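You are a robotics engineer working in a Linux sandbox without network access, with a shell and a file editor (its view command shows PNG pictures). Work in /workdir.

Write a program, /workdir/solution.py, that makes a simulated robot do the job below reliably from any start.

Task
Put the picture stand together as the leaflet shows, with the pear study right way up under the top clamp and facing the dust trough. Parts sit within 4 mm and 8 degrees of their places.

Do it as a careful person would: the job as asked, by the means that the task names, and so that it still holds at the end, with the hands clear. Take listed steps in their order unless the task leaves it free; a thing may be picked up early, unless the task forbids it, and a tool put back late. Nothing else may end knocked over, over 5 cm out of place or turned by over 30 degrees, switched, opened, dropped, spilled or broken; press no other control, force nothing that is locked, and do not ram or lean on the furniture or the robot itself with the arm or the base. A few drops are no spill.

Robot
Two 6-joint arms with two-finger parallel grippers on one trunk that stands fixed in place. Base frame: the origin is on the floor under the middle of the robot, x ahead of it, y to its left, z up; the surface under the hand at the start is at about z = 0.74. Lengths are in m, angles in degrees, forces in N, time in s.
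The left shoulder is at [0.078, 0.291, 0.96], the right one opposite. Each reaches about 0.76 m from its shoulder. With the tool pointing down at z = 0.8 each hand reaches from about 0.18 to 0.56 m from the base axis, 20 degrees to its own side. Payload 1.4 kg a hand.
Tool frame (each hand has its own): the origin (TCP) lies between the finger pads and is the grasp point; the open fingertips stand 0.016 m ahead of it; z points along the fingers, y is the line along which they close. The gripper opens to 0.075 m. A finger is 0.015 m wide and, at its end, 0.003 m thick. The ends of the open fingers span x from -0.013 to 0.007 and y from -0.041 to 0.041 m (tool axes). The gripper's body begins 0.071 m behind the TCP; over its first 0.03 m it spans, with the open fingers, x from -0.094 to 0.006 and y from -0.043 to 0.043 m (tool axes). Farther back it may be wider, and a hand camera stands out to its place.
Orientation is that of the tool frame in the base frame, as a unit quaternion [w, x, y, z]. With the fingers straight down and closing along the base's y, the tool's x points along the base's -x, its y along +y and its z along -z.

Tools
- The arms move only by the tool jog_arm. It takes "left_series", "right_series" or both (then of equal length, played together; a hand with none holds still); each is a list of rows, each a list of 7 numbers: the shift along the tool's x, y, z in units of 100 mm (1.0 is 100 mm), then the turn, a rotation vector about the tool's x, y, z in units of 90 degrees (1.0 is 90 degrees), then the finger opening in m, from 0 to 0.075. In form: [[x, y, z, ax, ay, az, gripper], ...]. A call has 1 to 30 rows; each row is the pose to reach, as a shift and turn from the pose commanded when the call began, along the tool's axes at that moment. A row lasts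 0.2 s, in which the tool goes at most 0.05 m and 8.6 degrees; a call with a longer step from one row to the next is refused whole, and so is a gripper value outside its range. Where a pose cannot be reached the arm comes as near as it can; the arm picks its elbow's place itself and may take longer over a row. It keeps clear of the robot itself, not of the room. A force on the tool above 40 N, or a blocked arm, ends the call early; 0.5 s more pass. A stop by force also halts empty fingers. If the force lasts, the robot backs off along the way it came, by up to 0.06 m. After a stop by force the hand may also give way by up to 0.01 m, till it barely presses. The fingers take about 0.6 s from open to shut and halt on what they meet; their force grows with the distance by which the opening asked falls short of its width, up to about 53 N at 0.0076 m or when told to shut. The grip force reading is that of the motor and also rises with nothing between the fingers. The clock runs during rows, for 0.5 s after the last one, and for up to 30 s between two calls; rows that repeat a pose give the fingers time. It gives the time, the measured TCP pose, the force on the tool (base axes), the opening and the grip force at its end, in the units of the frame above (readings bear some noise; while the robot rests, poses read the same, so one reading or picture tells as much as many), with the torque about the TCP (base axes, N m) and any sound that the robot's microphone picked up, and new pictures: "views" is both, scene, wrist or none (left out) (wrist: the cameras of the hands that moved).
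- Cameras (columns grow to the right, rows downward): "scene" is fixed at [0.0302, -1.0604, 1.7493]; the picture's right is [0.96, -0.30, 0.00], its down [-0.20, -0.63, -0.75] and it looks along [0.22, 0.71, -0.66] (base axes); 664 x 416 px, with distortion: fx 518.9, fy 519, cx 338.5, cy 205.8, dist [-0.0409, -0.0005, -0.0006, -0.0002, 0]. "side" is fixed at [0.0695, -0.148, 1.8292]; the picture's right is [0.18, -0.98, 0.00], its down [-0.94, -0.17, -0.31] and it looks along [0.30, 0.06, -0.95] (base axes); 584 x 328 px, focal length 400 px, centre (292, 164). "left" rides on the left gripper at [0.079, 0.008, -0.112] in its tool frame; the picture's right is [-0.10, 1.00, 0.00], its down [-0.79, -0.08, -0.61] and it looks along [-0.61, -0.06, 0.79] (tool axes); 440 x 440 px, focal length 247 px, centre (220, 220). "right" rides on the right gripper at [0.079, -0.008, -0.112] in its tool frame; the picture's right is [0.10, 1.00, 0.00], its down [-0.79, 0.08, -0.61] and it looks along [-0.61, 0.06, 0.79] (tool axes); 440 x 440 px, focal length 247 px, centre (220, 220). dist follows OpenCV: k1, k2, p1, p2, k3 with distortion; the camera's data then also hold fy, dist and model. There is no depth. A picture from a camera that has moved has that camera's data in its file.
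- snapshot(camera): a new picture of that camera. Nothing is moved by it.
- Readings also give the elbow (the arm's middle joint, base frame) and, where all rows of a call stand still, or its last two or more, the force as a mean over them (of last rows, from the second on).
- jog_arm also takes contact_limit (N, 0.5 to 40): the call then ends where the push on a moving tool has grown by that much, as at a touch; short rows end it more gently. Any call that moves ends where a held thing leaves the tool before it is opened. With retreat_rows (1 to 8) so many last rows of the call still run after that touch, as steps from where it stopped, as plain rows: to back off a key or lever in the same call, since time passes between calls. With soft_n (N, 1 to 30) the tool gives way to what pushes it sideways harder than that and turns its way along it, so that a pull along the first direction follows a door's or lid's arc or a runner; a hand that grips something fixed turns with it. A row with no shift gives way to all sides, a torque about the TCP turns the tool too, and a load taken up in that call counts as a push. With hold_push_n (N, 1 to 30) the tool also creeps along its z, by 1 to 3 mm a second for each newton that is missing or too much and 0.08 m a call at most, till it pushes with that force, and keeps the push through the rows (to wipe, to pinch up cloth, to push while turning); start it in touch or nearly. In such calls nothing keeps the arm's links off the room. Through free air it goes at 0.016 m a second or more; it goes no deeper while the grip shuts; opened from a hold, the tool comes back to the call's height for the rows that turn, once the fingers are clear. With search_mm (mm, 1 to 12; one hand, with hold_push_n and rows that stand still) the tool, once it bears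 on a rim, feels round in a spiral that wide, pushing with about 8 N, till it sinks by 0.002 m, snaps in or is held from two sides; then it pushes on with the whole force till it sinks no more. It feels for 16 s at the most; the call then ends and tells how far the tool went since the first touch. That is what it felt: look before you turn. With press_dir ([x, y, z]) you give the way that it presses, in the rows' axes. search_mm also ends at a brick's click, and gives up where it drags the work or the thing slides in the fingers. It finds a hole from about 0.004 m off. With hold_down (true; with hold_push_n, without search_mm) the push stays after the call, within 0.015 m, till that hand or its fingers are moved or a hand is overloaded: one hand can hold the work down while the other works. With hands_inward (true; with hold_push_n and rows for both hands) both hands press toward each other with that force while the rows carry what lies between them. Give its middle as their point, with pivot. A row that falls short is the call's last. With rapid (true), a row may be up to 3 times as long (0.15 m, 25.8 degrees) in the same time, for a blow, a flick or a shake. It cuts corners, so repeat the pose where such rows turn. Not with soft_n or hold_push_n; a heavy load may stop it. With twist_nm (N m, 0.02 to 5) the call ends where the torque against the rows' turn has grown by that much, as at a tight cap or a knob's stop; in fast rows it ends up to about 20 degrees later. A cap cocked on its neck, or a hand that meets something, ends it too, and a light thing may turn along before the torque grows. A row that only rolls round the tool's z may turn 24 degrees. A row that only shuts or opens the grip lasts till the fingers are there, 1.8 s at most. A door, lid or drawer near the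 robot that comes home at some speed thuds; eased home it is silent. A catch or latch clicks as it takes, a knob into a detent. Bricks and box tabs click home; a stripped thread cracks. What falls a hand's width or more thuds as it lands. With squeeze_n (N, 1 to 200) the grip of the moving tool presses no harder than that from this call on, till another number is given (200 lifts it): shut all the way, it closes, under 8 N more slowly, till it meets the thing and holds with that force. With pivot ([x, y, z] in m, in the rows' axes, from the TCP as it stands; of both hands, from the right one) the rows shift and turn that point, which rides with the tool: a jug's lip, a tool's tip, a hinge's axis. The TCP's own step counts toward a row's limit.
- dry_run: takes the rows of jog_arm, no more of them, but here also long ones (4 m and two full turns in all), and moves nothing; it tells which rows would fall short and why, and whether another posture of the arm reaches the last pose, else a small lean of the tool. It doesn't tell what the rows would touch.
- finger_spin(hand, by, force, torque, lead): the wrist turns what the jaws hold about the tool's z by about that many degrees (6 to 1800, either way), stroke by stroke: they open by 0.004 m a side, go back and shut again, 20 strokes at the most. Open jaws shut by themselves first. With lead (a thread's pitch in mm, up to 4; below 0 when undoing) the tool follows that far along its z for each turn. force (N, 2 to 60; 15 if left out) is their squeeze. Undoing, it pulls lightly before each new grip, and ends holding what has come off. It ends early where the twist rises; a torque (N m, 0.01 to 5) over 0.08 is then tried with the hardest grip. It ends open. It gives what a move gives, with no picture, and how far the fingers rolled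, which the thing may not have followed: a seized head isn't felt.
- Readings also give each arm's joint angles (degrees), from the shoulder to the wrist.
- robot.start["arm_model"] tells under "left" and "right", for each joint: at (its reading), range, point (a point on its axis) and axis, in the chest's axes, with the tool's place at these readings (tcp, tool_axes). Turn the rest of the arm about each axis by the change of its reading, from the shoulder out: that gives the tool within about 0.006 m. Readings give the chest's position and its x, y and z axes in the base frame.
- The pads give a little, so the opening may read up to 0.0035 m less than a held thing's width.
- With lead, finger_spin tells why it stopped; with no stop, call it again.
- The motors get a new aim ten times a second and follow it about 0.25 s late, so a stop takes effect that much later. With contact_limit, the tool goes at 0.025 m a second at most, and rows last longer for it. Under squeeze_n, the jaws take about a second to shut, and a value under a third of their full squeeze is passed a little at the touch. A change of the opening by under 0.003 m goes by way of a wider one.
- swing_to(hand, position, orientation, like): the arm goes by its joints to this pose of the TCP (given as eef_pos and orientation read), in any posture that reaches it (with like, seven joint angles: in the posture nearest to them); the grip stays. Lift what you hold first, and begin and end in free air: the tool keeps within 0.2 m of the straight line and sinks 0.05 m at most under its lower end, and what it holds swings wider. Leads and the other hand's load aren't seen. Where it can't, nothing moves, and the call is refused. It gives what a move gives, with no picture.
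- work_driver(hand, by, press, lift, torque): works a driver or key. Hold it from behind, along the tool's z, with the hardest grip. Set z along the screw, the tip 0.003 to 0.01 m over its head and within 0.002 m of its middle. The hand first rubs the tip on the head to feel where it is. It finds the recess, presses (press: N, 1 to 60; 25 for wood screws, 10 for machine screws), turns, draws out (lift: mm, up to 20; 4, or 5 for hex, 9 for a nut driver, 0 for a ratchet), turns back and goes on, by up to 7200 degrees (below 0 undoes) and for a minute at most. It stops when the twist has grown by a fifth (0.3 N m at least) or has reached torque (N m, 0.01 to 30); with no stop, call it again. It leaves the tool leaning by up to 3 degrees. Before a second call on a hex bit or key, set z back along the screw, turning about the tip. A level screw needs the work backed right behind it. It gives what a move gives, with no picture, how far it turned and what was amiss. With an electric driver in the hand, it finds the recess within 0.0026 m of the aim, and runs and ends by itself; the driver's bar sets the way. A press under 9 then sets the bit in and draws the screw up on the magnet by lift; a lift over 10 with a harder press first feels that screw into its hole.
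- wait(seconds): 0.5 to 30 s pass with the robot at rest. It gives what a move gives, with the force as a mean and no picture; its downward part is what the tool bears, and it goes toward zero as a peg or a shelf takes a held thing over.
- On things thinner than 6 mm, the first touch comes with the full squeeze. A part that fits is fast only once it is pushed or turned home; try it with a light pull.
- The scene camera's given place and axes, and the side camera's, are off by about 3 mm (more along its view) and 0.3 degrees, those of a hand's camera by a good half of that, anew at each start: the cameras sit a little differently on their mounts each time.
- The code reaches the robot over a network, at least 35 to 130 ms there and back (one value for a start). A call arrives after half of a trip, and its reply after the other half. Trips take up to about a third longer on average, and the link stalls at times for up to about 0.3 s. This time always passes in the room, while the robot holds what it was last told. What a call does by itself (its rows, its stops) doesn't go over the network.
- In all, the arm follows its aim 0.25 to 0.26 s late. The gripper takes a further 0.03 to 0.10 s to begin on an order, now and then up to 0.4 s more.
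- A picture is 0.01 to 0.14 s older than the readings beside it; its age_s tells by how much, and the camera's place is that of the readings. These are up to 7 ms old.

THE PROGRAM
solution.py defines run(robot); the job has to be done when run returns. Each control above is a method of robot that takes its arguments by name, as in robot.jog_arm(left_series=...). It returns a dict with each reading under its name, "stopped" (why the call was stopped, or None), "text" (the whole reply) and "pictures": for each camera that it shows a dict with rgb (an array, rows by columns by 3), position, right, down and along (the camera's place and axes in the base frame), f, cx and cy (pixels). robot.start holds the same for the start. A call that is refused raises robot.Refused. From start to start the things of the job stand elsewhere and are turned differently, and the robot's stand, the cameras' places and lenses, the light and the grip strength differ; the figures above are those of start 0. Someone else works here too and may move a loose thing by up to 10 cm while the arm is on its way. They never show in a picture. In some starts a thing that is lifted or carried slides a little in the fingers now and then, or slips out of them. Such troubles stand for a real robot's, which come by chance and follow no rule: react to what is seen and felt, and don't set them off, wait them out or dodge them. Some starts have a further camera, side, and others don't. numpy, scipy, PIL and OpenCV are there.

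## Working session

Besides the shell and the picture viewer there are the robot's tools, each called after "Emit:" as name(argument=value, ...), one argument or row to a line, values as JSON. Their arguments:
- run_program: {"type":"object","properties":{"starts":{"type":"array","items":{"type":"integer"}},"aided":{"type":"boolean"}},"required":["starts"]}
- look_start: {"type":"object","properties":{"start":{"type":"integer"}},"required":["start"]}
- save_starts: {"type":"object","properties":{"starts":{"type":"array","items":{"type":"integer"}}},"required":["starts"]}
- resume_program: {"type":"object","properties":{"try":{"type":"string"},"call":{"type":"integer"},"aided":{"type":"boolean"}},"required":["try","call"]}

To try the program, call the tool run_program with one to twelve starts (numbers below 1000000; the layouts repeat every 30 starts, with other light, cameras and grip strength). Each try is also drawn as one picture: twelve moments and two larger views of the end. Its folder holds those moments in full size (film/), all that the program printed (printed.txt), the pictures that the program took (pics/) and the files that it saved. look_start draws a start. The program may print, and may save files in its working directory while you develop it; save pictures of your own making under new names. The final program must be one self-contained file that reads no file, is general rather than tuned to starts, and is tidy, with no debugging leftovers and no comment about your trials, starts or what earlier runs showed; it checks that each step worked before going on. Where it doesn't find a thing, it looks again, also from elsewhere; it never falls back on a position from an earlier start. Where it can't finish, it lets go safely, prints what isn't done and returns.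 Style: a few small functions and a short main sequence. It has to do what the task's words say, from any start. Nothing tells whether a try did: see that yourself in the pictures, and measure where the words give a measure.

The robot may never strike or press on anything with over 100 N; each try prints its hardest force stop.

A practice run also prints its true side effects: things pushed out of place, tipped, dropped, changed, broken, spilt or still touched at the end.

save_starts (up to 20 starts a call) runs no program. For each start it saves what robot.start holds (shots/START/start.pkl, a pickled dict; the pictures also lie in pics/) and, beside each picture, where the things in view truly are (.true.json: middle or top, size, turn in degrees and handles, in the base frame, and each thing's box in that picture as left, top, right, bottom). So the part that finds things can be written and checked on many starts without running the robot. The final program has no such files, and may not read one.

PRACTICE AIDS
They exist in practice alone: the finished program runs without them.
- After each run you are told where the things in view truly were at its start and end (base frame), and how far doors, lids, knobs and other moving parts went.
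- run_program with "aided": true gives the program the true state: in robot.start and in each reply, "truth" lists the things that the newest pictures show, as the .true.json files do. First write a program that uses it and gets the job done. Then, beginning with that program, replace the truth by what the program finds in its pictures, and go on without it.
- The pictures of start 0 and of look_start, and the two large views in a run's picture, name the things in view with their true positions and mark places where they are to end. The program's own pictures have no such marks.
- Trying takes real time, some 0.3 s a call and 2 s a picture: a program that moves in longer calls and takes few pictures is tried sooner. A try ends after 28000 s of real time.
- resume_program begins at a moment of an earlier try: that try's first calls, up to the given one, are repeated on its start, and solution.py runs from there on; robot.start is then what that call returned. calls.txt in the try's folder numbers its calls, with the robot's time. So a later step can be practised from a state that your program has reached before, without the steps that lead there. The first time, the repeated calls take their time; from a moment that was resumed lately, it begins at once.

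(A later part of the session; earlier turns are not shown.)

```bash
cd /workdir && ls -la . src dev runs && cat src/p1_geometry.py src/p2_parts.py
```

```text
.:
total 56
drwxr-xr-x  8 agent agent  4096 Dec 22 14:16 .
drwxr-xr-x 22 root  root   4096 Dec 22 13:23 ..
drwxr-xr-x  2 agent agent  4096 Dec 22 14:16 dev
drwxr-xr-x  2 agent agent  4096 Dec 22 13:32 pics
-rwxr-xr-x  1 agent agent   116 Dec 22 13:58 py
drwxr-xr-x 10 agent agent  4096 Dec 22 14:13 runs
drwxr-xr-x 32 agent agent  4096 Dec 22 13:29 shots
-rw-r--r--  1 agent agent 14675 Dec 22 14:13 solution.py
drwxr-xr-x  2 agent agent  4096 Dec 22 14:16 src
drwxr-xr-x  3 agent agent  4096 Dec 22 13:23 start0

dev:
total 80
drwxr-xr-x 2 agent agent  4096 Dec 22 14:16 .
drwxr-xr-x 8 agent agent  4096 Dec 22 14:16 ..
-rw-r--r-- 1 agent agent 10682 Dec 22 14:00 cams.pkl
-rw-r--r-- 1 agent agent  2479 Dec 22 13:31 kin.py
-rw-r--r-- 1 agent agent  3579 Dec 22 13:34 mov.py
-rw-r--r-- 1 agent agent   883 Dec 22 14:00 shapes.py
-rw-r--r-- 1 agent agent   632 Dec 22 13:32 show.py
-rw-r--r-- 1 agent agent  3682 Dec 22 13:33 t1.py
-rw-r--r-- 1 agent agent  1565 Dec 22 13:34 t2.py
-rw-r--r-- 1 agent agent  2079 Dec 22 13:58 t3.py
-rw-r--r-- 1 agent agent   936 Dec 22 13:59 t4.py
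-rw-r--r-- 1 agent agent  1425 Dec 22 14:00 t5.py
-rw-r--r-- 1 agent agent   823 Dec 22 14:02 t6.py
-rw-r--r-- 1 agent agent   609 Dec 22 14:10 t7.py
-rw-r--r-- 1 agent agent   849 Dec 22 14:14 t8.py
-rw-r--r-- 1 agent agent  1669 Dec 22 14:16 t9.py
-rw-r--r-- 1 agent agent  7669 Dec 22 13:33 vis.py

runs:
total 40
drwxr-xr-x 10 agent agent 4096 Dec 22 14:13 .
drwxr-xr-x  8 agent agent 4096 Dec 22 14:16 ..
drwxr-xr-x  4 agent agent 4096 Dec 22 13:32 003_start0
drwxr-xr-x  4 agent agent 4096 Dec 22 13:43 004_start29
drwxr-xr-x  4 agent agent 4096 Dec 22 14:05 005_start29
drwxr-xr-x  4 agent agent 4096 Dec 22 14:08 006_start29
drwxr-xr-x  4 agent agent 4096 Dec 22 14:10 007_start29
drwxr-xr-x  4 agent agent 4096 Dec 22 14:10 007_start8
drwxr-xr-x  4 agent agent 4096 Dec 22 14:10 007_start9
drwxr-xr-x  4 agent agent 4096 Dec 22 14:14 008_start8

src:
total 44
drwxr-xr-x 2 agent agent  4096 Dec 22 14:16 .
drwxr-xr-x 8 agent agent  4096 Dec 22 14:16 ..
-rw-r--r-- 1 agent agent  2177 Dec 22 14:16 p1_geometry.py
-rw-r--r-- 1 agent agent  5251 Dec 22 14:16 p2_parts.py
-rw-r--r-- 1 agent agent 11031 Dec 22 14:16 p3_arm.py
-rw-r--r-- 1 agent agent 10457 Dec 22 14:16 p4_vision.py
"""Puts the picture stand together: uprights, ledge, dust trough, pear study, top clamp.

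Box models of the parts are fitted to the edges in the hand cameras' pictures, which gives both
the parts' poses and the hands' true poses. A planner picks hand and grasp for each part and
passes it to the other hand where needed. The free hand watches each fitting from the side.
Poses are 4 x 4 matrices, lengths in m, joint angles in degrees.
"""
from itertools import product

import cv2
import numpy as np
from scipy.spatial.transform import Rotation

MM, DEG = 0.001, np.pi / 180
X, Y, Z = np.eye(3)
RANDOM = np.random.default_rng(0)


class Trouble(Exception):
    """A step did not go as planned."""


# ---------------------------------------------------------------- poses

def twist(v):
    """The pose(s) given by a shift and a rotation vector."""
    v = np.asarray(v, float)
    T = np.tile(np.eye(4), v.shape[:-1] + (1, 1))
    T[..., :3, 3] = v[..., :3]
    if v[..., 3:].any():
        R = Rotation.from_rotvec(v[..., 3:].reshape(-1, 3)).as_matrix()
        T[..., :3, :3] = R.reshape(v.shape[:-1] + (3, 3))
    return T


def untwist(T):
    return np.concatenate([T[..., :3, 3], Rotation.from_matrix(T[..., :3, :3]).as_rotvec()], -1)


def shift(p):
    return twist(np.concatenate([p, np.zeros_like(p)], -1))


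def slide(axis, lengths):
    return shift(np.multiply.outer(lengths, axis))


def turn(axis, degrees):
    v = np.multiply.outer(degrees, axis) * DEG
    return twist(np.concatenate([np.zeros_like(v), v], -1))


def inv(T):
    return np.linalg.inv(T)


def rotate(T, vectors):
    return vectors @ np.swapaxes(T[..., :3, :3], -1, -2)


def apply(T, points):
    return rotate(T, points) + T[..., None, :3, 3]


def norm(v):
    return np.sqrt(np.einsum("...i,...i", v, v))


def unit(v):
    return v / (norm(v)[..., None] + 1e-12)


def apart(A, B):
    """Distance and angle (degrees) between poses."""
    v = untwist(inv(A) @ B)
    return norm(v[..., :3]), norm(v[..., 3:]) / DEG


def spread(mm, degrees):
    """Standard deviations of a pose, along and about its three axes."""
    return np.r_[np.ones(3) * mm * MM, np.ones(3) * degrees * DEG]


# ---------------------------------------------------------------- shapes of the things

def box(x0, x1, y0, y1, z0, z1):
    return np.array([[x0, y0, z0], [x1, y1, z1]]) * MM


def posts(x, ys, side, z0, z1):
    return [box(x - side / 2, x + side / 2, y - side / 2, y + side / 2, z0, z1) for y in ys]


def carve(solid, hole):
    """The boxes that are left of one box when another is cut out of it."""
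    if (np.minimum(solid[1], hole[1]) <= np.maximum(solid[0], hole[0])).any():
        return [solid]
    solid, pieces = solid.copy(), []
    for axis, end in product((1, 0, 2), (0, 1)):
        if solid[0, axis] < hole[end, axis] < solid[1, axis]:
            pieces.append(solid.copy())
            pieces[-1][1 - end, axis] = solid[end, axis] = hole[end, axis]
    return pieces


def box_distance(boxes, points):
    points = points[..., None, :]
    return norm(np.maximum(np.maximum(boxes[:, 0] - points, points - boxes[:, 1]), 0)).min(-1)


def box_crossed(boxes, eyes, points):
    eyes, slope = eyes[..., None, :], 1 / (points - eyes + 1e-12)[..., None, :]
    a, b = (boxes[:, 0] - eyes) * slope, (boxes[:, 1] - eyes) * slope
    near, far = np.minimum(a, b).max(-1), np.maximum(a, b).min(-1)
    return ((near < far) & (near < 1) & (far > 0)).any(-1)


class Shape:
    """A solid made of boxes, with points strewn along its edges."""

    def __init__(self, solids, holes=()):
        for hole in holes:
            solids = [piece for solid in solids for piece in carve(solid, hole)]
        self.boxes = np.array(solids)
        self.bounds = np.array([self.boxes[:, 0].min(0), self.boxes[:, 1].max(0)])
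        self.corners = np.array(list(product(*self.bounds.T)))
        points, axis = self.box_edges()
        axes = np.eye(3)
        quarters = np.array([a * axes[axis - 1] + b * axes[axis - 2] for a in (-1, 1) for b in (-1, 1)])
        filled = box_distance(self.boxes, points + 0.1 * MM * quarters) == 0
        edge = filled.sum(0) % 2 == 1
        self.points, self.along = points[edge], axes[axis[edge]]
        self.outward = -(quarters * filled[..., None]).sum(0)[edge]

    def box_edges(self):
        rows = []
        for bounds, axis in product(self.boxes, range(3)):
            low, high = bounds[:, axis]
            step = 12 * MM if high - low > 0.28 else 4 * MM
            values = list(bounds.T)
            values[axis] = np.arange(np.ceil((low + MM) / step), (high - MM) / step) * step
            rows += product(*values, [axis])
        rows = np.unique(np.round(rows, 6), axis=0)
        return rows[:, :3], rows[:, 3].astype(int)

    def distance(self, points):
        distance = box_distance(self.bounds[None], points)
        near = distance < 0.07
        distance[near] = box_distance(self.boxes, points[near])
        return distance

    def hides(self, eyes, points):
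        eyes, points = np.broadcast_arrays(eyes, points)
        hidden = box_crossed(self.bounds[None], eyes, points)
        hidden[hidden] = box_crossed(self.boxes, eyes[hidden], points[hidden])
        return hidden


# Sizes in mm. In each shape x runs from the stand's front to its back and z is up.
BOARD = Shape([box(-150, 150, -380, 380, -10, 0), box(60, 100, -365, -165, 0, 22)]
              + posts(105, (220, 310), 35.6, 0, 30)
              + [box(x - 30, x + 30, y - 4.5, y + 4.5, 0, z) for x, z in ((-100, 8), (0, 18)) for y in (180, 340)],
              posts(105, (220, 310), 20.4, 4, 30) + [box(76.5, 83.5, -357, -173, 4, 22)])
FOOT = Shape([box(-75, 75, -125, 125, 0, 22)] + posts(30, (-85, 85), 35, 22, 58),
             posts(30, (-85, 85), 18.8, 0, 58) + [box(-59.3, -16.7, -91.2, 91.2, 16, 22)])
UPRIGHT = Shape(posts(0, (0,), 18, -110, 110))
LEDGE = Shape([box(-25, 25, -108, 108, -10, 10)],
              posts(9, (-85, 85), 19, -10, 10) + [box(-16, -10, -91.2, 91.2, 2, 10)])
TROUGH = Shape([box(-20, 20, -90, 90, -11, 11)], [box(-18.5, 18.5, -88.5, 88.5, -9.5, 11)])
STUDY = Shape([box(-2.5, 2.5, -90, 90, -65, 65)])
CLAMP = Shape([box(-25, 25, -108, 108, 0, 14), box(-25, -17, -50, 50, -14, 0)], posts(9, (-85, 85), 19, 0, 14))
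ROOM = Shape([box(195, 1000, -1000, 1000, 700, 740), box(-300, 160, -445, 445, 700, 835)])
LEAFLET = Shape([box(0, 100, -310, 270, 0, 320)])
BOARD_TOP = 0.75


class Thing:
    """A shape with a pose, which rides on its parent: another thing, a hand or nothing."""

    def __init__(self, name, shape, parent=None, at=None):
        self.name, self.shape, self.parent = name, shape, parent
        self.local = None if at is None else shift(np.array(at) * MM)

    @property
    def pose(self):
        return self.parent.pose @ self.local if self.parent else self.local

    @property
    def pivot(self):
        """The frame about which the thing is apt to shift: the fingers if it is held."""
        return self.parent.pose if self.held else self.pose

    @property
    def held(self):
        return isinstance(self.parent, Arm)

    def put(self, pose, parent=None):
        self.parent, self.local = parent, inv(parent.pose) @ pose if parent else pose

    def nudge(self, v):
        self.put(self.pivot @ twist(v) @ inv(self.pivot) @ self.pose, self.parent)

    def chain(self):
        return [self] + (self.parent.chain() if self.parent else [])
```

```bash
cd /workdir && cat src/p3_arm.py src/p4_vision.py
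```

```text
# ---------------------------------------------------------------- the arms

UPPER_ARM, FOREARM, FOREARM_BEND, WRIST, SHOULDER_OUT = 0.264, 0.2523, 13.76, 0.074, 0.02
WRIST_TO_TOOL = np.array([0.044, 0.0, 0.1663])
FRICTION = np.array([0.4, 1.1, 0.6, 0.55, 0.7, 0.6])  # degrees by which a moving joint trails its aim
STIFFNESS = np.array([80, 80, 80, 40, 10, 10]) * DEG  # N m per degree
WIDE_OPEN = 0.075
# Standard deviations of what lies between readings and truth. Per joint: offset, sag under the
# hand's weight, gain and play; last the shifts of the shoulder and of the camera.
ARM_ERRORS = np.array([[3, 3, 3, 4, 2.5, 2.5], [1, 1, 1, 8, 8, 1], [0.006] * 6,
                       [0.12, 0.1, 0.1, 0.2, 0.25, 0.2], np.array([25, 25, 5, 1.5, 1.5, 1.5]) * MM])
FINGER = [(0.016, -0.005, 0.003), (0.004, -0.013, 0.005), (-0.008, -0.023, 0.007), (-0.024, -0.036, 0.013),
          (-0.04, -0.052, 0.02), (-0.06, -0.092, 0.0245)]  # sections: z, x of the back edge, thickness
HAND_BALLS = np.array([(x, y, -0.084, 0.024) for x in (-0.008, -0.044, -0.08) for y in (-0.027, 0, 0.027)]
                      + [(-0.044, 0, z, 0.037) for z in (-0.115, -0.145, -0.175)]
                      + [(x, 0, -0.125, 0.014) for x in (0.005, 0.03, 0.055)] + [(0.087, 0, -0.123, 0.026)])
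LINK_BALLS = [np.array([(0, 0, z, 0.05) for z in (0.06, 0.13, 0.2, 0.264)]),
              np.array([(-0.03, 0, 0.06, 0.05), (-0.02, 0, 0.12, 0.045), (-0.01, 0, 0.18, 0.045), (0, 0, 0.25, 0.048)]),
              np.array([(-0.058, 0, 0.074, 0.048), (-0.03, 0, 0.03, 0.04)])]


def hand_balls(opening):
    """Balls (x, y, z, radius) that fill a hand, in its tool frame."""
    fingers = [(x, side * (opening + thick) / 2, min(z, 0.0145), thick / 2) for z, back, thick in FINGER
               for x in np.linspace(back + thick / 2, 0.008 - thick / 2, 3) for side in (-1, 1)]
    return np.vstack([fingers, HAND_BALLS])


def ball_gap(points, radii, others, other_radii):
    """The least gap between two sets of balls; the first set may come in many poses."""
    squares = (points ** 2).sum(-1)[..., None] + (others ** 2).sum(-1) - 2 * points @ others.T
    return ((np.sqrt(np.abs(squares)) - other_radii).min(-1) - radii).min(-1)


class Linkage:
    """An arm's kinematics, with a running estimate of how it differs from its readings."""

    def __init__(self, name, start):
        model = start["arm_model"][name]
        self.sign = -1 if name == "left" else 1
        self.base = np.add(start["chest position"], model["point"][0][:2] + model["point"][1][2:])
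        self.limits = np.delete(model["range"], 2, 0).T
        self.errors, self.doubt = np.zeros((5, 6)), np.diag(ARM_ERRORS.ravel() ** 2)

    def links(self, q):
        """Frames of the upper arm, forearm, wrist and tool."""
        q = np.moveaxis(q, -1, 0)
        upper = shift(self.base) @ turn(Z, self.sign * q[0]) @ slide(X, SHOULDER_OUT) @ turn(Y, q[1])
        fore = upper @ slide(Z, UPPER_ARM) @ turn(Y, q[2] - FOREARM_BEND)
        wrist = fore @ slide(Z, FOREARM) @ turn(Y, q[3] + FOREARM_BEND)
        hand = wrist @ slide(Z, WRIST) @ turn(X, self.sign * (q[4] - 90)) @ turn(Z, self.sign * q[5])
        return upper, fore, wrist, hand @ shift(WRIST_TO_TOOL)

    def solve(self, T):
        """Joint angles for tool pose(s), and the reach that is left to spare."""
        R = T[..., :3, :3]
        x, y, z = np.moveaxis(T[..., :3, 3] - R @ WRIST_TO_TOOL - self.base, -1, 0)
        yaw = np.arctan2(y, x)
        out, side, up = np.moveaxis(turn(Z, -yaw / DEG)[..., :3, :3] @ R, (-2, -1), (0, 1))
        pitch = np.arctan2(out[2], up[2]) % (2 * np.pi)
        r, h = np.hypot(x, y) - SHOULDER_OUT - WRIST * np.sin(pitch), z - WRIST * np.cos(pitch)
        bend = np.arccos(np.clip((r * r + h * h - UPPER_ARM ** 2 - FOREARM ** 2) / (2 * UPPER_ARM * FOREARM), -1, 1))
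        shoulder = np.arctan2(r, h) - np.arctan2(FOREARM * np.sin(bend), UPPER_ARM + FOREARM * np.cos(bend))
        elbow = bend + FOREARM_BEND * DEG
        q = [self.sign * yaw, shoulder, elbow, pitch - shoulder - elbow,
             np.arccos(np.clip(self.sign * side[2], -1, 1)), self.sign * np.arctan2(side[0], side[1])]
        return np.stack(q, -1) / DEG, UPPER_ARM + FOREARM - np.hypot(r, h)

    def jacobian(self, q):
        """The tool's motion in its own frame for one degree of each joint."""
        return untwist(inv(self.links(q)[3]) @ self.links(q + 0.01 * np.eye(6))[3]).T / 0.01

    def error_terms(self, q):
        """How much of its offset, sag, gain and play shows in each joint at these angles."""
        upper, fore, wrist, tool = self.links(q)
        weight, levers = apply(tool, HAND_BALLS[9:10, :3])[..., 0, :], np.zeros_like(q)
        for joint, frame in enumerate((upper, fore, wrist, wrist @ slide(Z, WRIST) @ turn(Z, 90)), 1):
            levers[..., joint] = np.cross(frame[..., :3, 1], weight - frame[..., :3, 3])[..., 2]
        return np.stack([np.ones_like(q), levers, q - self.limits.mean(0), np.ones_like(q)], -2)

    def joint_errors(self, q):
        return (self.error_terms(q) * self.errors[:4]).sum(-2)

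    def true_links(self, q):
        links = [shift(self.errors[4, :3]) @ link for link in self.links(q + self.joint_errors(q))]
        return links[:3] + [links[3] @ shift(self.errors[4, 3:])]

    def reach(self, T):
        """The readings at which the tool is truly at pose(s) T, and the margin to the arm's limits."""
        q, spare = self.solve(shift(-self.errors[4, :3]) @ T @ shift(-self.errors[4, 3:]))
        q = q - self.joint_errors(q)
        margins = np.minimum(q - self.limits[0], self.limits[1] - q) - [0, 0, 0, 0, 12, 0]
        return q, np.minimum(margins.min(-1), np.minimum(spare / MM, q[..., 2] - FOREARM_BEND - 10))

    def error_effects(self, q):
        """The tool's motion for one unit of each of the arm's errors."""
        J, tool = self.jacobian(q + self.joint_errors(q)), self.true_links(q)[3]
        shifts = np.vstack([np.hstack([tool[:3, :3].T, np.eye(3)]), np.zeros((3, 6))])
        return np.hstack([J * terms for terms in self.error_terms(q)] + [shifts])

    def tool_doubt(self, q):
        effects = self.error_effects(q)
        return effects @ self.doubt @ effects.T + np.diag(spread(0.1, 0.03) ** 2)

    def learn(self, q, seen, seen_doubt):
        """Kalman update from the tool's pose as the camera has found it."""
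        before = self.tool_doubt(q)
        gain = self.doubt @ self.error_effects(q).T @ inv(before)
        for _ in range(2):
            self.errors += (gain @ untwist(inv(self.true_links(q)[3]) @ seen)).reshape(5, 6)
        self.doubt -= gain @ (before - seen_doubt) @ gain.T

    def forget_play(self, travel):
        keep = np.ones((5, 6))
        keep[3] = 0.95 * np.exp(-travel / 4)
        self.errors *= keep
        self.doubt = self.doubt * np.outer(keep, keep) + np.diag(((1 - keep ** 2) * ARM_ERRORS ** 2).ravel())

    def balls(self, q, opening):
        """Centres and radii of balls that fill the whole arm."""
        sets = LINK_BALLS + [hand_balls(opening)]
        centres = [apply(link, balls[:, :3]) for link, balls in zip(self.true_links(q), sets)]
        return np.concatenate(centres, -2), np.vstack(sets)[:, 3]


class Arm(Linkage):
    """Moves one arm; `q` are its readings and `pose` is where its tool truly is."""

    def __init__(self, robot, name):
        super().__init__(name, robot.start)
        self.robot, self.name, self.grip = robot, name, WIDE_OPEN
        self.lean, self.trim = np.zeros(6), np.zeros(6)
        self.read(robot.start)
        self.aim = self.links(self.q)[3]
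        picture = robot.start["pictures"][name]
        camera = shift(picture["position"])
        camera[:3, :3] = np.c_[picture["right"], picture["down"], picture["along"]]
        self.mount = twist(untwist(inv(self.aim) @ camera))
        self.focal, self.centre = picture["f"], np.array([picture["cx"], picture["cy"]]) - 0.5
        self.size = picture["rgb"].shape[:2]

    @property
    def pivot(self):
        return self.pose

    def nudge(self, v):
        self.pose = self.pose @ twist(v)

    def chain(self):
        return [self]

    def read(self, reply):
        rotation = Rotation.from_quat(np.roll(reply[self.name + "_orientation"], -1))
        self.q = self.solve(twist(np.r_[reply[self.name + "_eef_pos"], rotation.as_rotvec()]))[0]
        self.opening = reply[self.name + "_gripper_width"]
        self.pose = self.true_links(self.q)[3]

    def send(self, aims, **options):
        """Plays poses as rows, cutting steps that are too long for a row."""
        poses = [self.aim]
        for aim in aims:
            step = untwist(inv(poses[-1]) @ aim)
            count = int(max(norm(step[:3]) / 0.047, norm(step[3:]) / (8.2 * DEG))) + 1
            poses += list(poses[-1] @ twist(np.outer(np.arange(1, count + 1) / count, step)))
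        for first in range(1, len(poses), 30):
            batch, before = np.array(poses[first:first + 30]), self.q
            rows = np.c_[untwist(inv(self.aim) @ batch) / spread(100, 90), np.full(len(batch), self.grip)]
            reply = self.robot.jog_arm(**{self.name + "_series": rows.tolist()}, **options)
            self.read(reply)
            self.forget_play(np.abs(self.q - before))
            self.aim = batch[-1]
            if reply["stopped"]:
                self.aim, self.lean = self.links(self.q)[3], np.zeros(6)
                raise Trouble(reply["stopped"])

    def follow(self, path, press=0.0, **options):
        """Goes through joint angles, leading each joint by its friction and pressing down (N)."""
        aims, last = [], self.q
        down = self.jacobian(self.q)[:3].T @ -self.pose[2, :3] / DEG / STIFFNESS
        for q in path:
            self.lean, last = np.clip(self.lean + (q - last) / 0.25, -1, 1), q
            aims.append(q + self.lean * FRICTION + self.trim + press * down)
        self.send(self.links(np.array(aims + aims[-1:]))[3], **options)

    def glide(self, goal, pace=0.012, **options):
        """Goes straight to a pose, by `pace` m a row."""
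        step = untwist(inv(self.pose) @ goal)
        count = int(max(norm(step[:3]), 0.2 * norm(step[3:])) / pace) + 1
        path, margin = self.reach(self.pose @ twist(np.outer(np.arange(1, count + 1) / count, step)))
        if margin.min() < -3 or np.abs(np.diff(np.vstack([self.q, path]), axis=0)).max() > 30:
            raise Trouble("a straight move is out of reach")
        self.follow(path, **options)

    def settle(self, goal, within=1.5 * MM, points=np.zeros((1, 3)), tries=4):
        """Glides to a pose through free air and trims until points of the tool frame are there."""
        for _ in range(tries):
            self.glide(goal)
            if norm(apply(goal, points) - apply(self.pose, points)).max() < within:
                return
            self.trim = np.clip(self.trim + 0.4 * (self.reach(goal)[0] - self.q), -1.5, 1.5)

    def set_grip(self, opening, **options):
        self.grip = opening
        self.send([self.aim], **options)


# ---------------------------------------------------------------- seeing

def pixels(arm, points):
    """Where points of the camera's frame show in its picture."""
    return points[..., :2] / np.maximum(points[..., 2:], MM) * arm.focal + arm.centre


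def lookup(image, uv, *layer):
    index = np.clip(uv + 0.5, 0, np.array(image.shape[:-3:-1]) - 1).astype(int)
    return image[(*layer, index[..., 1], index[..., 0])]


def open_field(arm, other=None):
    """The pixels of a hand's camera that neither its own gripper nor the other arm covers."""
    field = np.ones(arm.size, np.uint8)
    hulls = [[(x, side * (arm.opening / 2 + y), z) for z, back, thick in pair for x in (0.008, back) for y in (0, thick)]
             for side in (-1, 1) for pair in zip(FINGER, FINGER[1:] + [(-0.074, -0.094, 0.0245)])]
    for hull in hulls + [list(product((0.008, -0.094), (-0.043, 0.043), (-0.063, -0.125)))]:
        outline = pixels(arm, apply(inv(arm.mount), np.array(hull)))
        cv2.fillConvexPoly(field, cv2.convexHull(outline.round().astype(np.int32)), 0)
    if other:
        centres, radii = other.balls(other.q, other.opening)
        for centre, radius in zip(apply(inv(arm.pose @ arm.mount), centres), radii):
            if centre[2] > 0.4 * norm(centre):
                cv2.circle(field, pixels(arm, centre).astype(int).tolist(), int(radius / centre[2] * arm.focal), 0, -1)
    return cv2.erode(field, np.ones((9, 9), np.uint8), borderValue=0) > 0


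class View:
    """A picture from a hand's camera, taken where the hand is now."""

    def __init__(self, arm, other, picture):
        self.arm, self.rgb, self.field = arm, picture["rgb"].astype(np.float32), open_field(arm, other)
        smooth = cv2.GaussianBlur(self.rgb, (0, 0), 0.7)
        dx, dy = cv2.Sobel(smooth, -1, 1, 0) / 8, cv2.Sobel(smooth, -1, 0, 1) / 8
        cosine, sine = (dx * dx - dy * dy).sum(-1), (2 * dx * dy).sum(-1)
        contrast = np.sqrt(np.hypot(cosine, sine)) / (smooth.mean(-1) + 40)
        strength, angle = np.clip((contrast - 0.015) / (contrast + 0.04), 0, 1), np.arctan2(sine, cosine)
        layers = [strength * self.field * np.exp(4 * np.cos(angle - k * np.pi / 6) - 4) for k in range(12)]
        self.edges = {0: (255 * np.array(layers)).astype(np.uint8)}

    @property
    def camera(self):
        return self.arm.pose @ self.arm.mount

    def agreement(self, poses, points, along, blur):
        """How well edge points lie on like-running edges, for each of their poses in the world."""
        if blur not in self.edges:
            disc = cv2.getStructuringElement(cv2.MORPH_ELLIPSE, (blur | 1, blur | 1))
            self.edges[blur] = np.array([cv2.GaussianBlur(cv2.dilate(layer, disc), (0, 0), 0.5 * blur) * self.field
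                                         for layer in self.edges[0]])
        poses = (inv(self.camera) @ poses).astype(np.float32)
        points, along = apply(poses, points.astype(np.float32)), rotate(poses, along.astype(np.float32))
        run = along[..., :2] * points[..., 2:] - points[..., :2] * along[..., 2:]
        layer = np.round(np.arctan2(run[..., 0], -run[..., 1]) * 12 / np.pi).astype(int) % 12
        return lookup(self.edges[blur], pixels(self.arm, points), layer).mean(-1) / 255

    def outline(self, thing, things):
        """The thing's edge points that should show, and their directions, in the world."""
        shape, pose, camera = thing.shape, thing.pose, self.camera
        points = apply(pose, shape.points + 0.2 * MM * shape.outward)
        shown = np.flatnonzero(lookup(self.field, pixels(self.arm, apply(inv(camera), points))))
        for other in things:
            back = inv(other.pose)
            shown = shown[~other.shape.hides((back @ camera)[:3, 3], apply(back, points[shown]))]
        return apply(pose, shape.points[shown]), rotate(pose, shape.along[shown])

    def misses(self, points, along, reach):
        """Per edge point: pixels to the nearest edge, its weight, and pixels per m of motion."""
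        camera = self.camera
        points, along = apply(inv(camera), points), rotate(inv(camera), along)
        run = unit(along[:, :2] * points[:, 2:] - points[:, :2] * along[:, 2:])
        across, steps = run[:, ::-1] * [-1, 1], np.arange(-reach - 1, reach + 1.1, 0.5)
        line = pixels(self.arm, points)[:, None] + steps[:, None] * across[:, None]
        colours = sum(cv2.remap(self.rgb, (line + k * run[:, None]).astype(np.float32), None, cv2.INTER_CUBIC)
                      for k in (-1, 0, 1)) / 3
        change = norm(colours[:, 2:] - colours[:, :-2])
        before, here, after = change[:, :-2], change[:, 1:-1], change[:, 2:]
        peak = (here >= before) & (here > after) & lookup(self.field, line[:, 2:-2])
        contrast = peak * here / (colours[:, 2:-2].mean(-1) + 40)
        offsets = steps[2:-2] + 0.25 * peak * (before - after) / np.minimum(before - 2 * here + after, -1e-6)
        best = np.arange(len(points)), (contrast / (contrast + 0.15) * np.exp(-(offsets / reach) ** 2)).argmax(1)
        weight = np.clip((contrast[best] - 0.025) / 0.06, 0, 1) / (1 + (3 * offsets[best] / reach) ** 2)
        slope = np.c_[across, -(across * points[:, :2]).sum(1) / points[:, 2]] * self.arm.focal / points[:, 2:]
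        return offsets[best], weight, rotate(camera, slope)


def search(score, doubt, blurs, count=500):
    """Narrows a random cloud of small motions down to the one that scores best."""
    root, kept, width = np.linalg.cholesky(doubt), np.zeros((1, 6)), 1.3
    for blur in blurs:
        picks = kept[RANDOM.integers(len(kept), size=(3, count))]
        cloud = np.vstack([kept, picks[0] + 0.5 * (picks[1] - picks[2]) + width * RANDOM.normal(size=(count, 6))])
        merit = score(twist(cloud @ root.T), blur) - 0.002 * (cloud ** 2).sum(1)
        kept, width = cloud[np.argsort(-merit)[:25]], width * 0.45
    return root @ kept[0]


def thinned(points, along, count):
    some = RANDOM.permutation(len(points))[:count]
    return points[some], along[some]


def align_hand(view, things, landmarks):
    """Roughly corrects a hand's pose, so that things at known places fit its picture."""
    arm, outlines = view.arm, [view.outline(thing, things) for thing in landmarks]
    points, along = thinned(*map(np.vstack, zip(*outlines)), 200)
    doubt, tool = arm.tool_doubt(arm.q), arm.pose
    blurs, count = ((14, 10, 8, 6, 4, 2, 2), 1500) if doubt[3:, 3:].trace() > (1.5 * DEG) ** 2 else ((4, 2, 2), 200)
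    if len(points) > 60:
        arm.nudge(search(lambda moves, blur: view.agreement(tool @ inv(tool @ moves), points, along, blur),
                         doubt, blurs, count))


def align_thing(views, things, thing, slack):
    """Roughly corrects a thing's pose, within its slack."""
    outlines = [(view, *thinned(*view.outline(thing, things), 120)) for view in views]
    outlines, pivot = [outline for outline in outlines if len(outline[1]) > 20], thing.pivot

    def score(moves, blur):
        return np.mean([view.agreement(pivot @ moves @ inv(pivot), *edges, blur) for view, *edges in outlines], 0)

    if outlines:
        thing.nudge(search(score, np.diag(slack ** 2), (8, 6, 4, 2, 2, 0)))


def refine(views, things, doubts, fitted=None):
    """Fits the poses of hands and things, each held back by its doubt; gives the doubts left."""
    slots = {node: slice(6 * k, 6 * k + 6) for k, node in enumerate(doubts)}
    moved, prior = np.zeros(6 * len(slots)), np.zeros((6 * len(slots),) * 2)
    for node, slot in slots.items():
        prior[slot, slot] = inv(doubts[node])
    outlines = [(view, thing, inv(thing.pose), *view.outline(thing, things))
                for view in views for thing in fitted or things]
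    for reach in (4, 3, 2.5, 2, 1.5, 1.5):
        normal, pull = prior.copy(), -prior @ moved
        for view, thing, undo, points, along in (outline for outline in outlines if len(outline[3])):
            points, along = apply(thing.pose @ undo, points), rotate(thing.pose @ undo, along)
            offsets, weight, slope = view.misses(points, along, reach)
            J = np.zeros((len(points), len(moved)))
            for node, sign in [(view.arm, -1)] + [(node, 1) for node in thing.chain()]:
                if node in slots:
                    back = inv(node.pivot)
                    J[:, slots[node]] += sign * np.c_[rotate(back, slope), np.cross(apply(back, points), rotate(back, slope))]
            normal += J.T @ (J * weight[:, None])
            pull += J.T @ (weight * offsets)
        step = np.linalg.solve(normal, pull)
        moved += step
        for node, slot in slots.items():
            node.nudge(step[slot])
    return {node: inv(normal)[slot, slot] for node, slot in slots.items()}


def support(views, things, subjects):
    """The share of the subjects' visible edges that the pictures bear out; low if few show."""
    outlines = [(view, *view.outline(thing, things)) for view in views for thing in subjects]
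    weights = [view.misses(points, along, 2.5)[1] for view, points, along in outlines if len(points)]
    return np.concatenate(weights + [np.zeros(15)]).mean()


def sightings(view, things, thing, rest, count=6):
    """Likely poses for a thing that lies anywhere in the picture, turned up as in `rest`."""
    shape, camera = thing.shape, view.camera
    top = rotate(rest, shape.outward)[:, 2] > 0.5
    rows, columns = np.nonzero(view.field[::7, ::7])
    rays = rotate(camera, np.c_[(np.c_[columns, rows] * 7 - view.arm.centre) / view.arm.focal, np.ones(len(rows))])
    rays = rays[unit(rays)[:, 2] < -0.4]
    height = BOARD_TOP + 3 * MM - rotate(rest, shape.corners)[:, 2].min()
    spots = camera[:3, 3] + rays * (height - camera[2, 3]) / rays[:, 2:]
    poses = (shift(spots)[:, None] @ turn(Z, np.arange(0, 180, 6)) @ rest).reshape(-1, 4, 4)
    for sample, kept in ((24, 3000), (120, 600)):
        edges = thinned(shape.points[top], shape.along[top], sample)
        poses = poses[np.argsort(-view.agreement(poses, *edges, 8))[:kept]]
    spine = np.linspace(*shape.bounds, 9)[1:-1] * (np.ptp(shape.bounds, axis=0) > 0.1)
    for other in things:
        inside = other.shape.distance(apply(inv(other.pose) @ poses, spine)) < 3 * MM
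        poses = poses[inside.mean(1) < 0.5]
    found = []
    while len(poses) and len(found) < count:
        found.append(poses[0])
        distance, angle = apart(poses[0], poses)
        poses = poses[(distance > 0.015) | (np.abs(angle - 90) < 78)]
    return found
```

```bash
cd /workdir && cat dev/t9.py dev/show.py py; cat solution.py | head -150
```

```text
import sys,pickle,json,glob,time;sys.path.insert(0,'dev')
from show import sheet
for f in sorted(glob.glob('src/p[1-4]*.py')):exec(compile(open(f).read(),f,'exec'))
np.set_printoptions(precision=2,suppress=True,linewidth=200)
class R: pass
for s in range(30):
    r=R();r.start=pickle.load(open(f'shots/{s}/start.pkl','rb'));tr={t['name']:t for t in json.load(open(f'shots/{s}/pics/000_side.true.json'))['things']}
    A=[Arm(r,h) for h in('left','right')];o=[]
    for a,b in (A,A[::-1]):
        t=time.time();v=View(a,b,r.start['pictures'][a.name])
        board=Thing('board',BOARD,None,(440,-150,750));foot=Thing('foot',FOOT,board,(20,0,0));th=[board,foot,Thing('u',UPRIGHT,board,(105,220,114)),Thing('u',UPRIGHT,board,(105,310,114)),Thing('s',STUDY,board,(80,-265,69))]
        P=np.vstack([apply(inv(board.pose)@x.pose,x.shape.points[x.shape.outward[:,2]>0]) for x in th[:2]]);D=np.vstack([x.shape.along[x.shape.outward[:,2]>0] for x in th[:2]])
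        poses=twist(RANDOM.uniform([.3,-.45,.75,-.06,-.06,-.3],[.6,.15,.75,.06,.06,.3],(30000,6)))
        for n,k in((50,2000),(400,300)):poses=poses[np.argsort(-v.agreement(poses,*thinned(P,D,n),10))[:k]]
        res=[]
        for k in range(5):
            if not len(poses):break
            board.put(poses[0]);poses=poses[apart(poses[0],poses)[0]>.03];a.read(r.start)
            align_hand(v,th,th);refine([v],th,{a:a.tool_doubt(a.q)});res.append((support([v],th,th),a.links(a.q)[3]@inv(a.pose)@board.pose))
        res.sort(key=lambda x:-x[0]);o+=[a.name,np.array([x[0] for x in res[:3]]),((res[0][1][:2,3]-tr['picture stand work board']['centre'][:2])*1000).round(),round(time.time()-t,1)]
    print(s,*o)
import pickle,cv2,numpy as np,sys
def sheet(ims,cols,path,scale=1.0,labels=None):
    o=[]
    for k,i in enumerate(ims):
        i=cv2.resize(np.ascontiguousarray(i[...,::-1]),None,fx=scale,fy=scale,interpolation=cv2.INTER_CUBIC if scale>=1 else cv2.INTER_AREA)
        if labels: cv2.putText(i,str(labels[k]),(4,14),0,0.5,(0,0,255),1)
        o.append(i)
    H=max(i.shape[0] for i in o);W=max(i.shape[1] for i in o)
    o=[cv2.copyMakeBorder(i,0,H-i.shape[0],0,W-i.shape[1],0) for i in o]
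    while len(o)%cols:o.append(np.zeros_like(o[0]))
    cv2.imwrite(path,np.vstack([np.hstack(o[k:k+cols]) for k in range(0,len(o),cols)]))
#!/bin/bash
export OMP_NUM_THREADS=1 OPENBLAS_NUM_THREADS=1
ulimit -v 3000000
exec timeout ${TMO:-550} python3 "$@"
import numpy as np, cv2, pickle, time
from scipy.spatial.transform import Rotation as Rot

SIGN = {"left": -1.0, "right": 1.0}
UPPER, FORE, FORE_BEND, WRIST, SHOULDER_OUT = 0.264, 0.2523, np.radians(13.76), 0.074, 0.02
TOOL_OFFSET = np.array([0.044, 0.0, 0.1663])
BASE = {"left": np.array([0.06, 0.3, 0.96]), "right": np.array([0.06, -0.3, 0.96])}
LIM = np.array([[-148, 173], [-88, 118], [2, 175], [-88, 88], [2, 178], [-118, 118]], float)

def rot(axis, deg):
    return Rot.from_euler(axis, deg, degrees=True).as_matrix()

def pose(R=None, p=(0, 0, 0)):
    T = np.eye(4)
    if R is not None: T[:3, :3] = R
    T[:3, 3] = p
    return T

def inv(T):
    return pose(T[:3, :3].T, -T[:3, :3].T @ T[:3, 3])

def fk(hand, q):
    s = SIGN[hand]; a = np.radians(q)
    angs = np.array([a[1], a[1] + a[2] - FORE_BEND, a[1] + a[2] + a[3]]); L = np.array([UPPER, FORE, WRIST])
    Rz = rot("z", s * q[0])
    W = BASE[hand] + Rz @ [SHOULDER_OUT + L @ np.sin(angs), 0, L @ np.cos(angs)]
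    R = Rz @ rot("y", q[1] + q[2] + q[3]) @ rot("x", s * (q[4] - 90)) @ rot("z", s * q[5])
    return pose(R, W + R @ TOOL_OFFSET)

def ik(hand, T):
    """joint angles, margin (deg; negative where out of reach)"""
    s = SIGN[hand]; R = T[..., :3, :3]
    W = T[..., :3, 3] - R @ TOOL_OFFSET - BASE[hand]
    yaw = np.arctan2(W[..., 1], W[..., 0]); c, n = np.cos(yaw)[..., None], np.sin(yaw)[..., None]
    out, side, up = c * R[..., 0, :] + n * R[..., 1, :], c * R[..., 1, :] - n * R[..., 0, :], R[..., 2, :]
    pitch = np.arctan2(out[..., 2], up[..., 2]) % (2 * np.pi)
    b = -np.arcsin(np.clip(side[..., 2], -1, 1)); roll = np.arctan2(side[..., 0], side[..., 1])
    r = np.hypot(W[..., 0], W[..., 1]) - SHOULDER_OUT - WRIST * np.sin(pitch); h = W[..., 2] - WRIST * np.cos(pitch)
    cosb = (r * r + h * h - UPPER ** 2 - FORE ** 2) / (2 * UPPER * FORE)
    bend = np.arccos(np.clip(cosb, -1, 1))
    q1 = np.arctan2(r, h) - np.arctan2(FORE * np.sin(bend), UPPER + FORE * np.cos(bend)); q2 = bend + FORE_BEND
    q = np.degrees(np.stack([s * yaw, q1, q2, pitch - q1 - q2, s * b + np.pi / 2, s * roll], -1))
    margin = np.minimum(q - LIM[:, 0], LIM[:, 1] - q).min(-1)
    return q, np.minimum(margin, 1000 * (UPPER + FORE - np.hypot(r, h)))

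def read(r, hand):
    return pose(Rot.from_quat(r[hand + "_orientation"], scalar_first=True).as_matrix(), r[hand + "_eef_pos"])

def quat(T):
    return Rot.from_matrix(T[:3, :3]).as_quat(scalar_first=True).tolist()

DOWN = np.diag([-1.0, 1, -1])
def apply(T, P):
    return P @ np.swapaxes(T[..., :3, :3], -1, -2) + T[..., None, :3, 3]

def twist(v):
    v = np.asarray(v, float); T = np.tile(np.eye(4), v.shape[:-1] + (1, 1))
    T[..., :3, :3] = Rot.from_rotvec(v[..., 3:]).as_matrix(); T[..., :3, 3] = v[..., :3]
    return T

def untwist(T):
    return np.r_[T[:3, 3], Rot.from_matrix(T[:3, :3]).as_rotvec()]

def box(x0, x1, y0, y1, z0, z1):
    return np.array([[x0, y0, z0], [x1, y1, z1]]) / 1000.0

def post(x, y, side, z0, z1):
    return box(x - side / 2, x + side / 2, y - side / 2, y + side / 2, z0, z1)

def carve(solids, holes):
    for hole in holes:
        rest = []
        for b in solids:
            if (np.minimum(b[1], hole[1]) <= np.maximum(b[0], hole[0])).any():
                rest.append(b); continue
            b = b.copy()
            for axis in (1, 0, 2):
                for end in (0, 1):
                    if b[0, axis] < hole[end, axis] < b[1, axis]:
                        rest.append(b.copy()); rest[-1][1 - end, axis] = b[end, axis] = hole[end, axis]
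        solids = rest
    return np.array(solids)

class Shape:
    def __init__(self, solids, holes=(), step=0.003):
        self.boxes = carve(list(solids), holes)
        rows = []
        for b in self.boxes:
            for a in range(3):
                i, j = (a + 1) % 3, (a + 2) % 3
                st = step * (4 if b[1,a]-b[0,a] > 0.28 else 1)
                t = np.arange(np.ceil((b[0, a] + 0.001) / st), np.floor((b[1, a] - 0.001) / st) + 0.5) * st
                for u in b[:, i]:
                    for v in b[:, j]:
                        r = np.zeros((len(t), 4)); r[:, a], r[:, i], r[:, j], r[:, 3] = t, u, v, a
                        rows.append(r)
        rows = np.unique(np.vstack(rows).round(6), axis=0)
        P, a = rows[:, :3], rows[:, 3].astype(int)
        E = np.eye(3)
        quads = np.array([s * E[(a + 1) % 3] + t * E[(a + 2) % 3] for s in (-1, 1) for t in (-1, 1)])
        full = np.array([self.distance(P + 1e-4 * q) <= 0 for q in quads])
        n = full.sum(0); keep = (n == 1) | (n == 3)
        self.points, self.along, self.convex = P[keep], E[a[keep]], n[keep] == 1
        self.out = -(quads * full[..., None]).sum(0)[keep]

    def distance(self, P):
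        d = np.maximum(self.boxes[:, 0] - P[..., None, :], P[..., None, :] - self.boxes[:, 1])
        return np.linalg.norm(np.maximum(d, 0), axis=-1).min(-1)

    def blocks(self, eye, P):
        ray = 1 / (P - eye + 1e-12)
        a, b = (self.boxes[:, 0] - eye) * ray[:, None], (self.boxes[:, 1] - eye) * ray[:, None]
        near, far = np.minimum(a, b).max(-1), np.maximum(a, b).min(-1)
        return ((near < far) & (near < 1) & (far > 0)).any(1)

FINGER = [(0.016, -0.005, 0.003), (-0.007, -0.029, 0.006), (-0.052, -0.082, 0.0245), (-0.072, -0.094, 0.0245)]

class View:
    def __init__(self, pic, tool, width):
        self.rgb = pic["rgb"].astype(np.float32)
        self.f, self.c = pic["f"], np.array([pic["cx"], pic["cy"]]) - 0.5
        self.told = pose(Rot.from_matrix(np.c_[pic["right"], pic["down"], pic["along"]]).as_matrix(), pic["position"])
        self.cam = self.told.copy(); self.mount = inv(tool) @ self.told
        m = np.zeros(self.rgb.shape[:2], np.uint8)
        hulls = [[(x, s * (width / 2 + y), z) for z, back, thick in pair for x in (0.008, back) for y in (0, thick)] for s in (-1, 1) for pair in zip(FINGER, FINGER[1:])]
        hulls.append([(x, y, z) for x in (0.008, -0.094) for y in (-0.043, 0.043) for z in (-0.062, -0.125)])
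        for h in hulls:
            cv2.fillConvexPoly(m, cv2.convexHull(self.pixel(apply(inv(self.mount), np.array(h))).round().astype(np.int32)), 1)
        self.free = cv2.erode(1 - m, np.ones((9, 9), np.uint8), borderValue=0) > 0

    def pixel(self, Q):
        return Q[..., :2] / np.maximum(Q[..., 2:], 1e-3) * self.f + self.c

    def is_free(self, uv):
        i = np.clip(uv.round(), 0, np.array(self.free.shape[::-1]) - 1).astype(int)
        return self.free[i[..., 1], i[..., 0]]

    def visible(self, scene, name):
        shape, T = scene[name]
        P = apply(T, shape.points + 0.0002 * shape.out); Q = apply(inv(self.cam), P)
        idx = np.flatnonzero((Q[:, 2] > 0.02) & self.is_free(self.pixel(Q)))
        for other, U in scene.values():
            V = inv(U)
            idx = idx[~other.blocks((V @ self.cam)[:3, 3], apply(V, P[idx]))]
        return idx

    def edge_lines(self, shape, T, idx):
        M = inv(self.cam) @ T
        Q, D = apply(M, shape.points[idx]), shape.along[idx] @ M[:3, :3].T
        t = D[:, :2] * Q[:, 2:] - Q[:, :2] * D[:, 2:]
```

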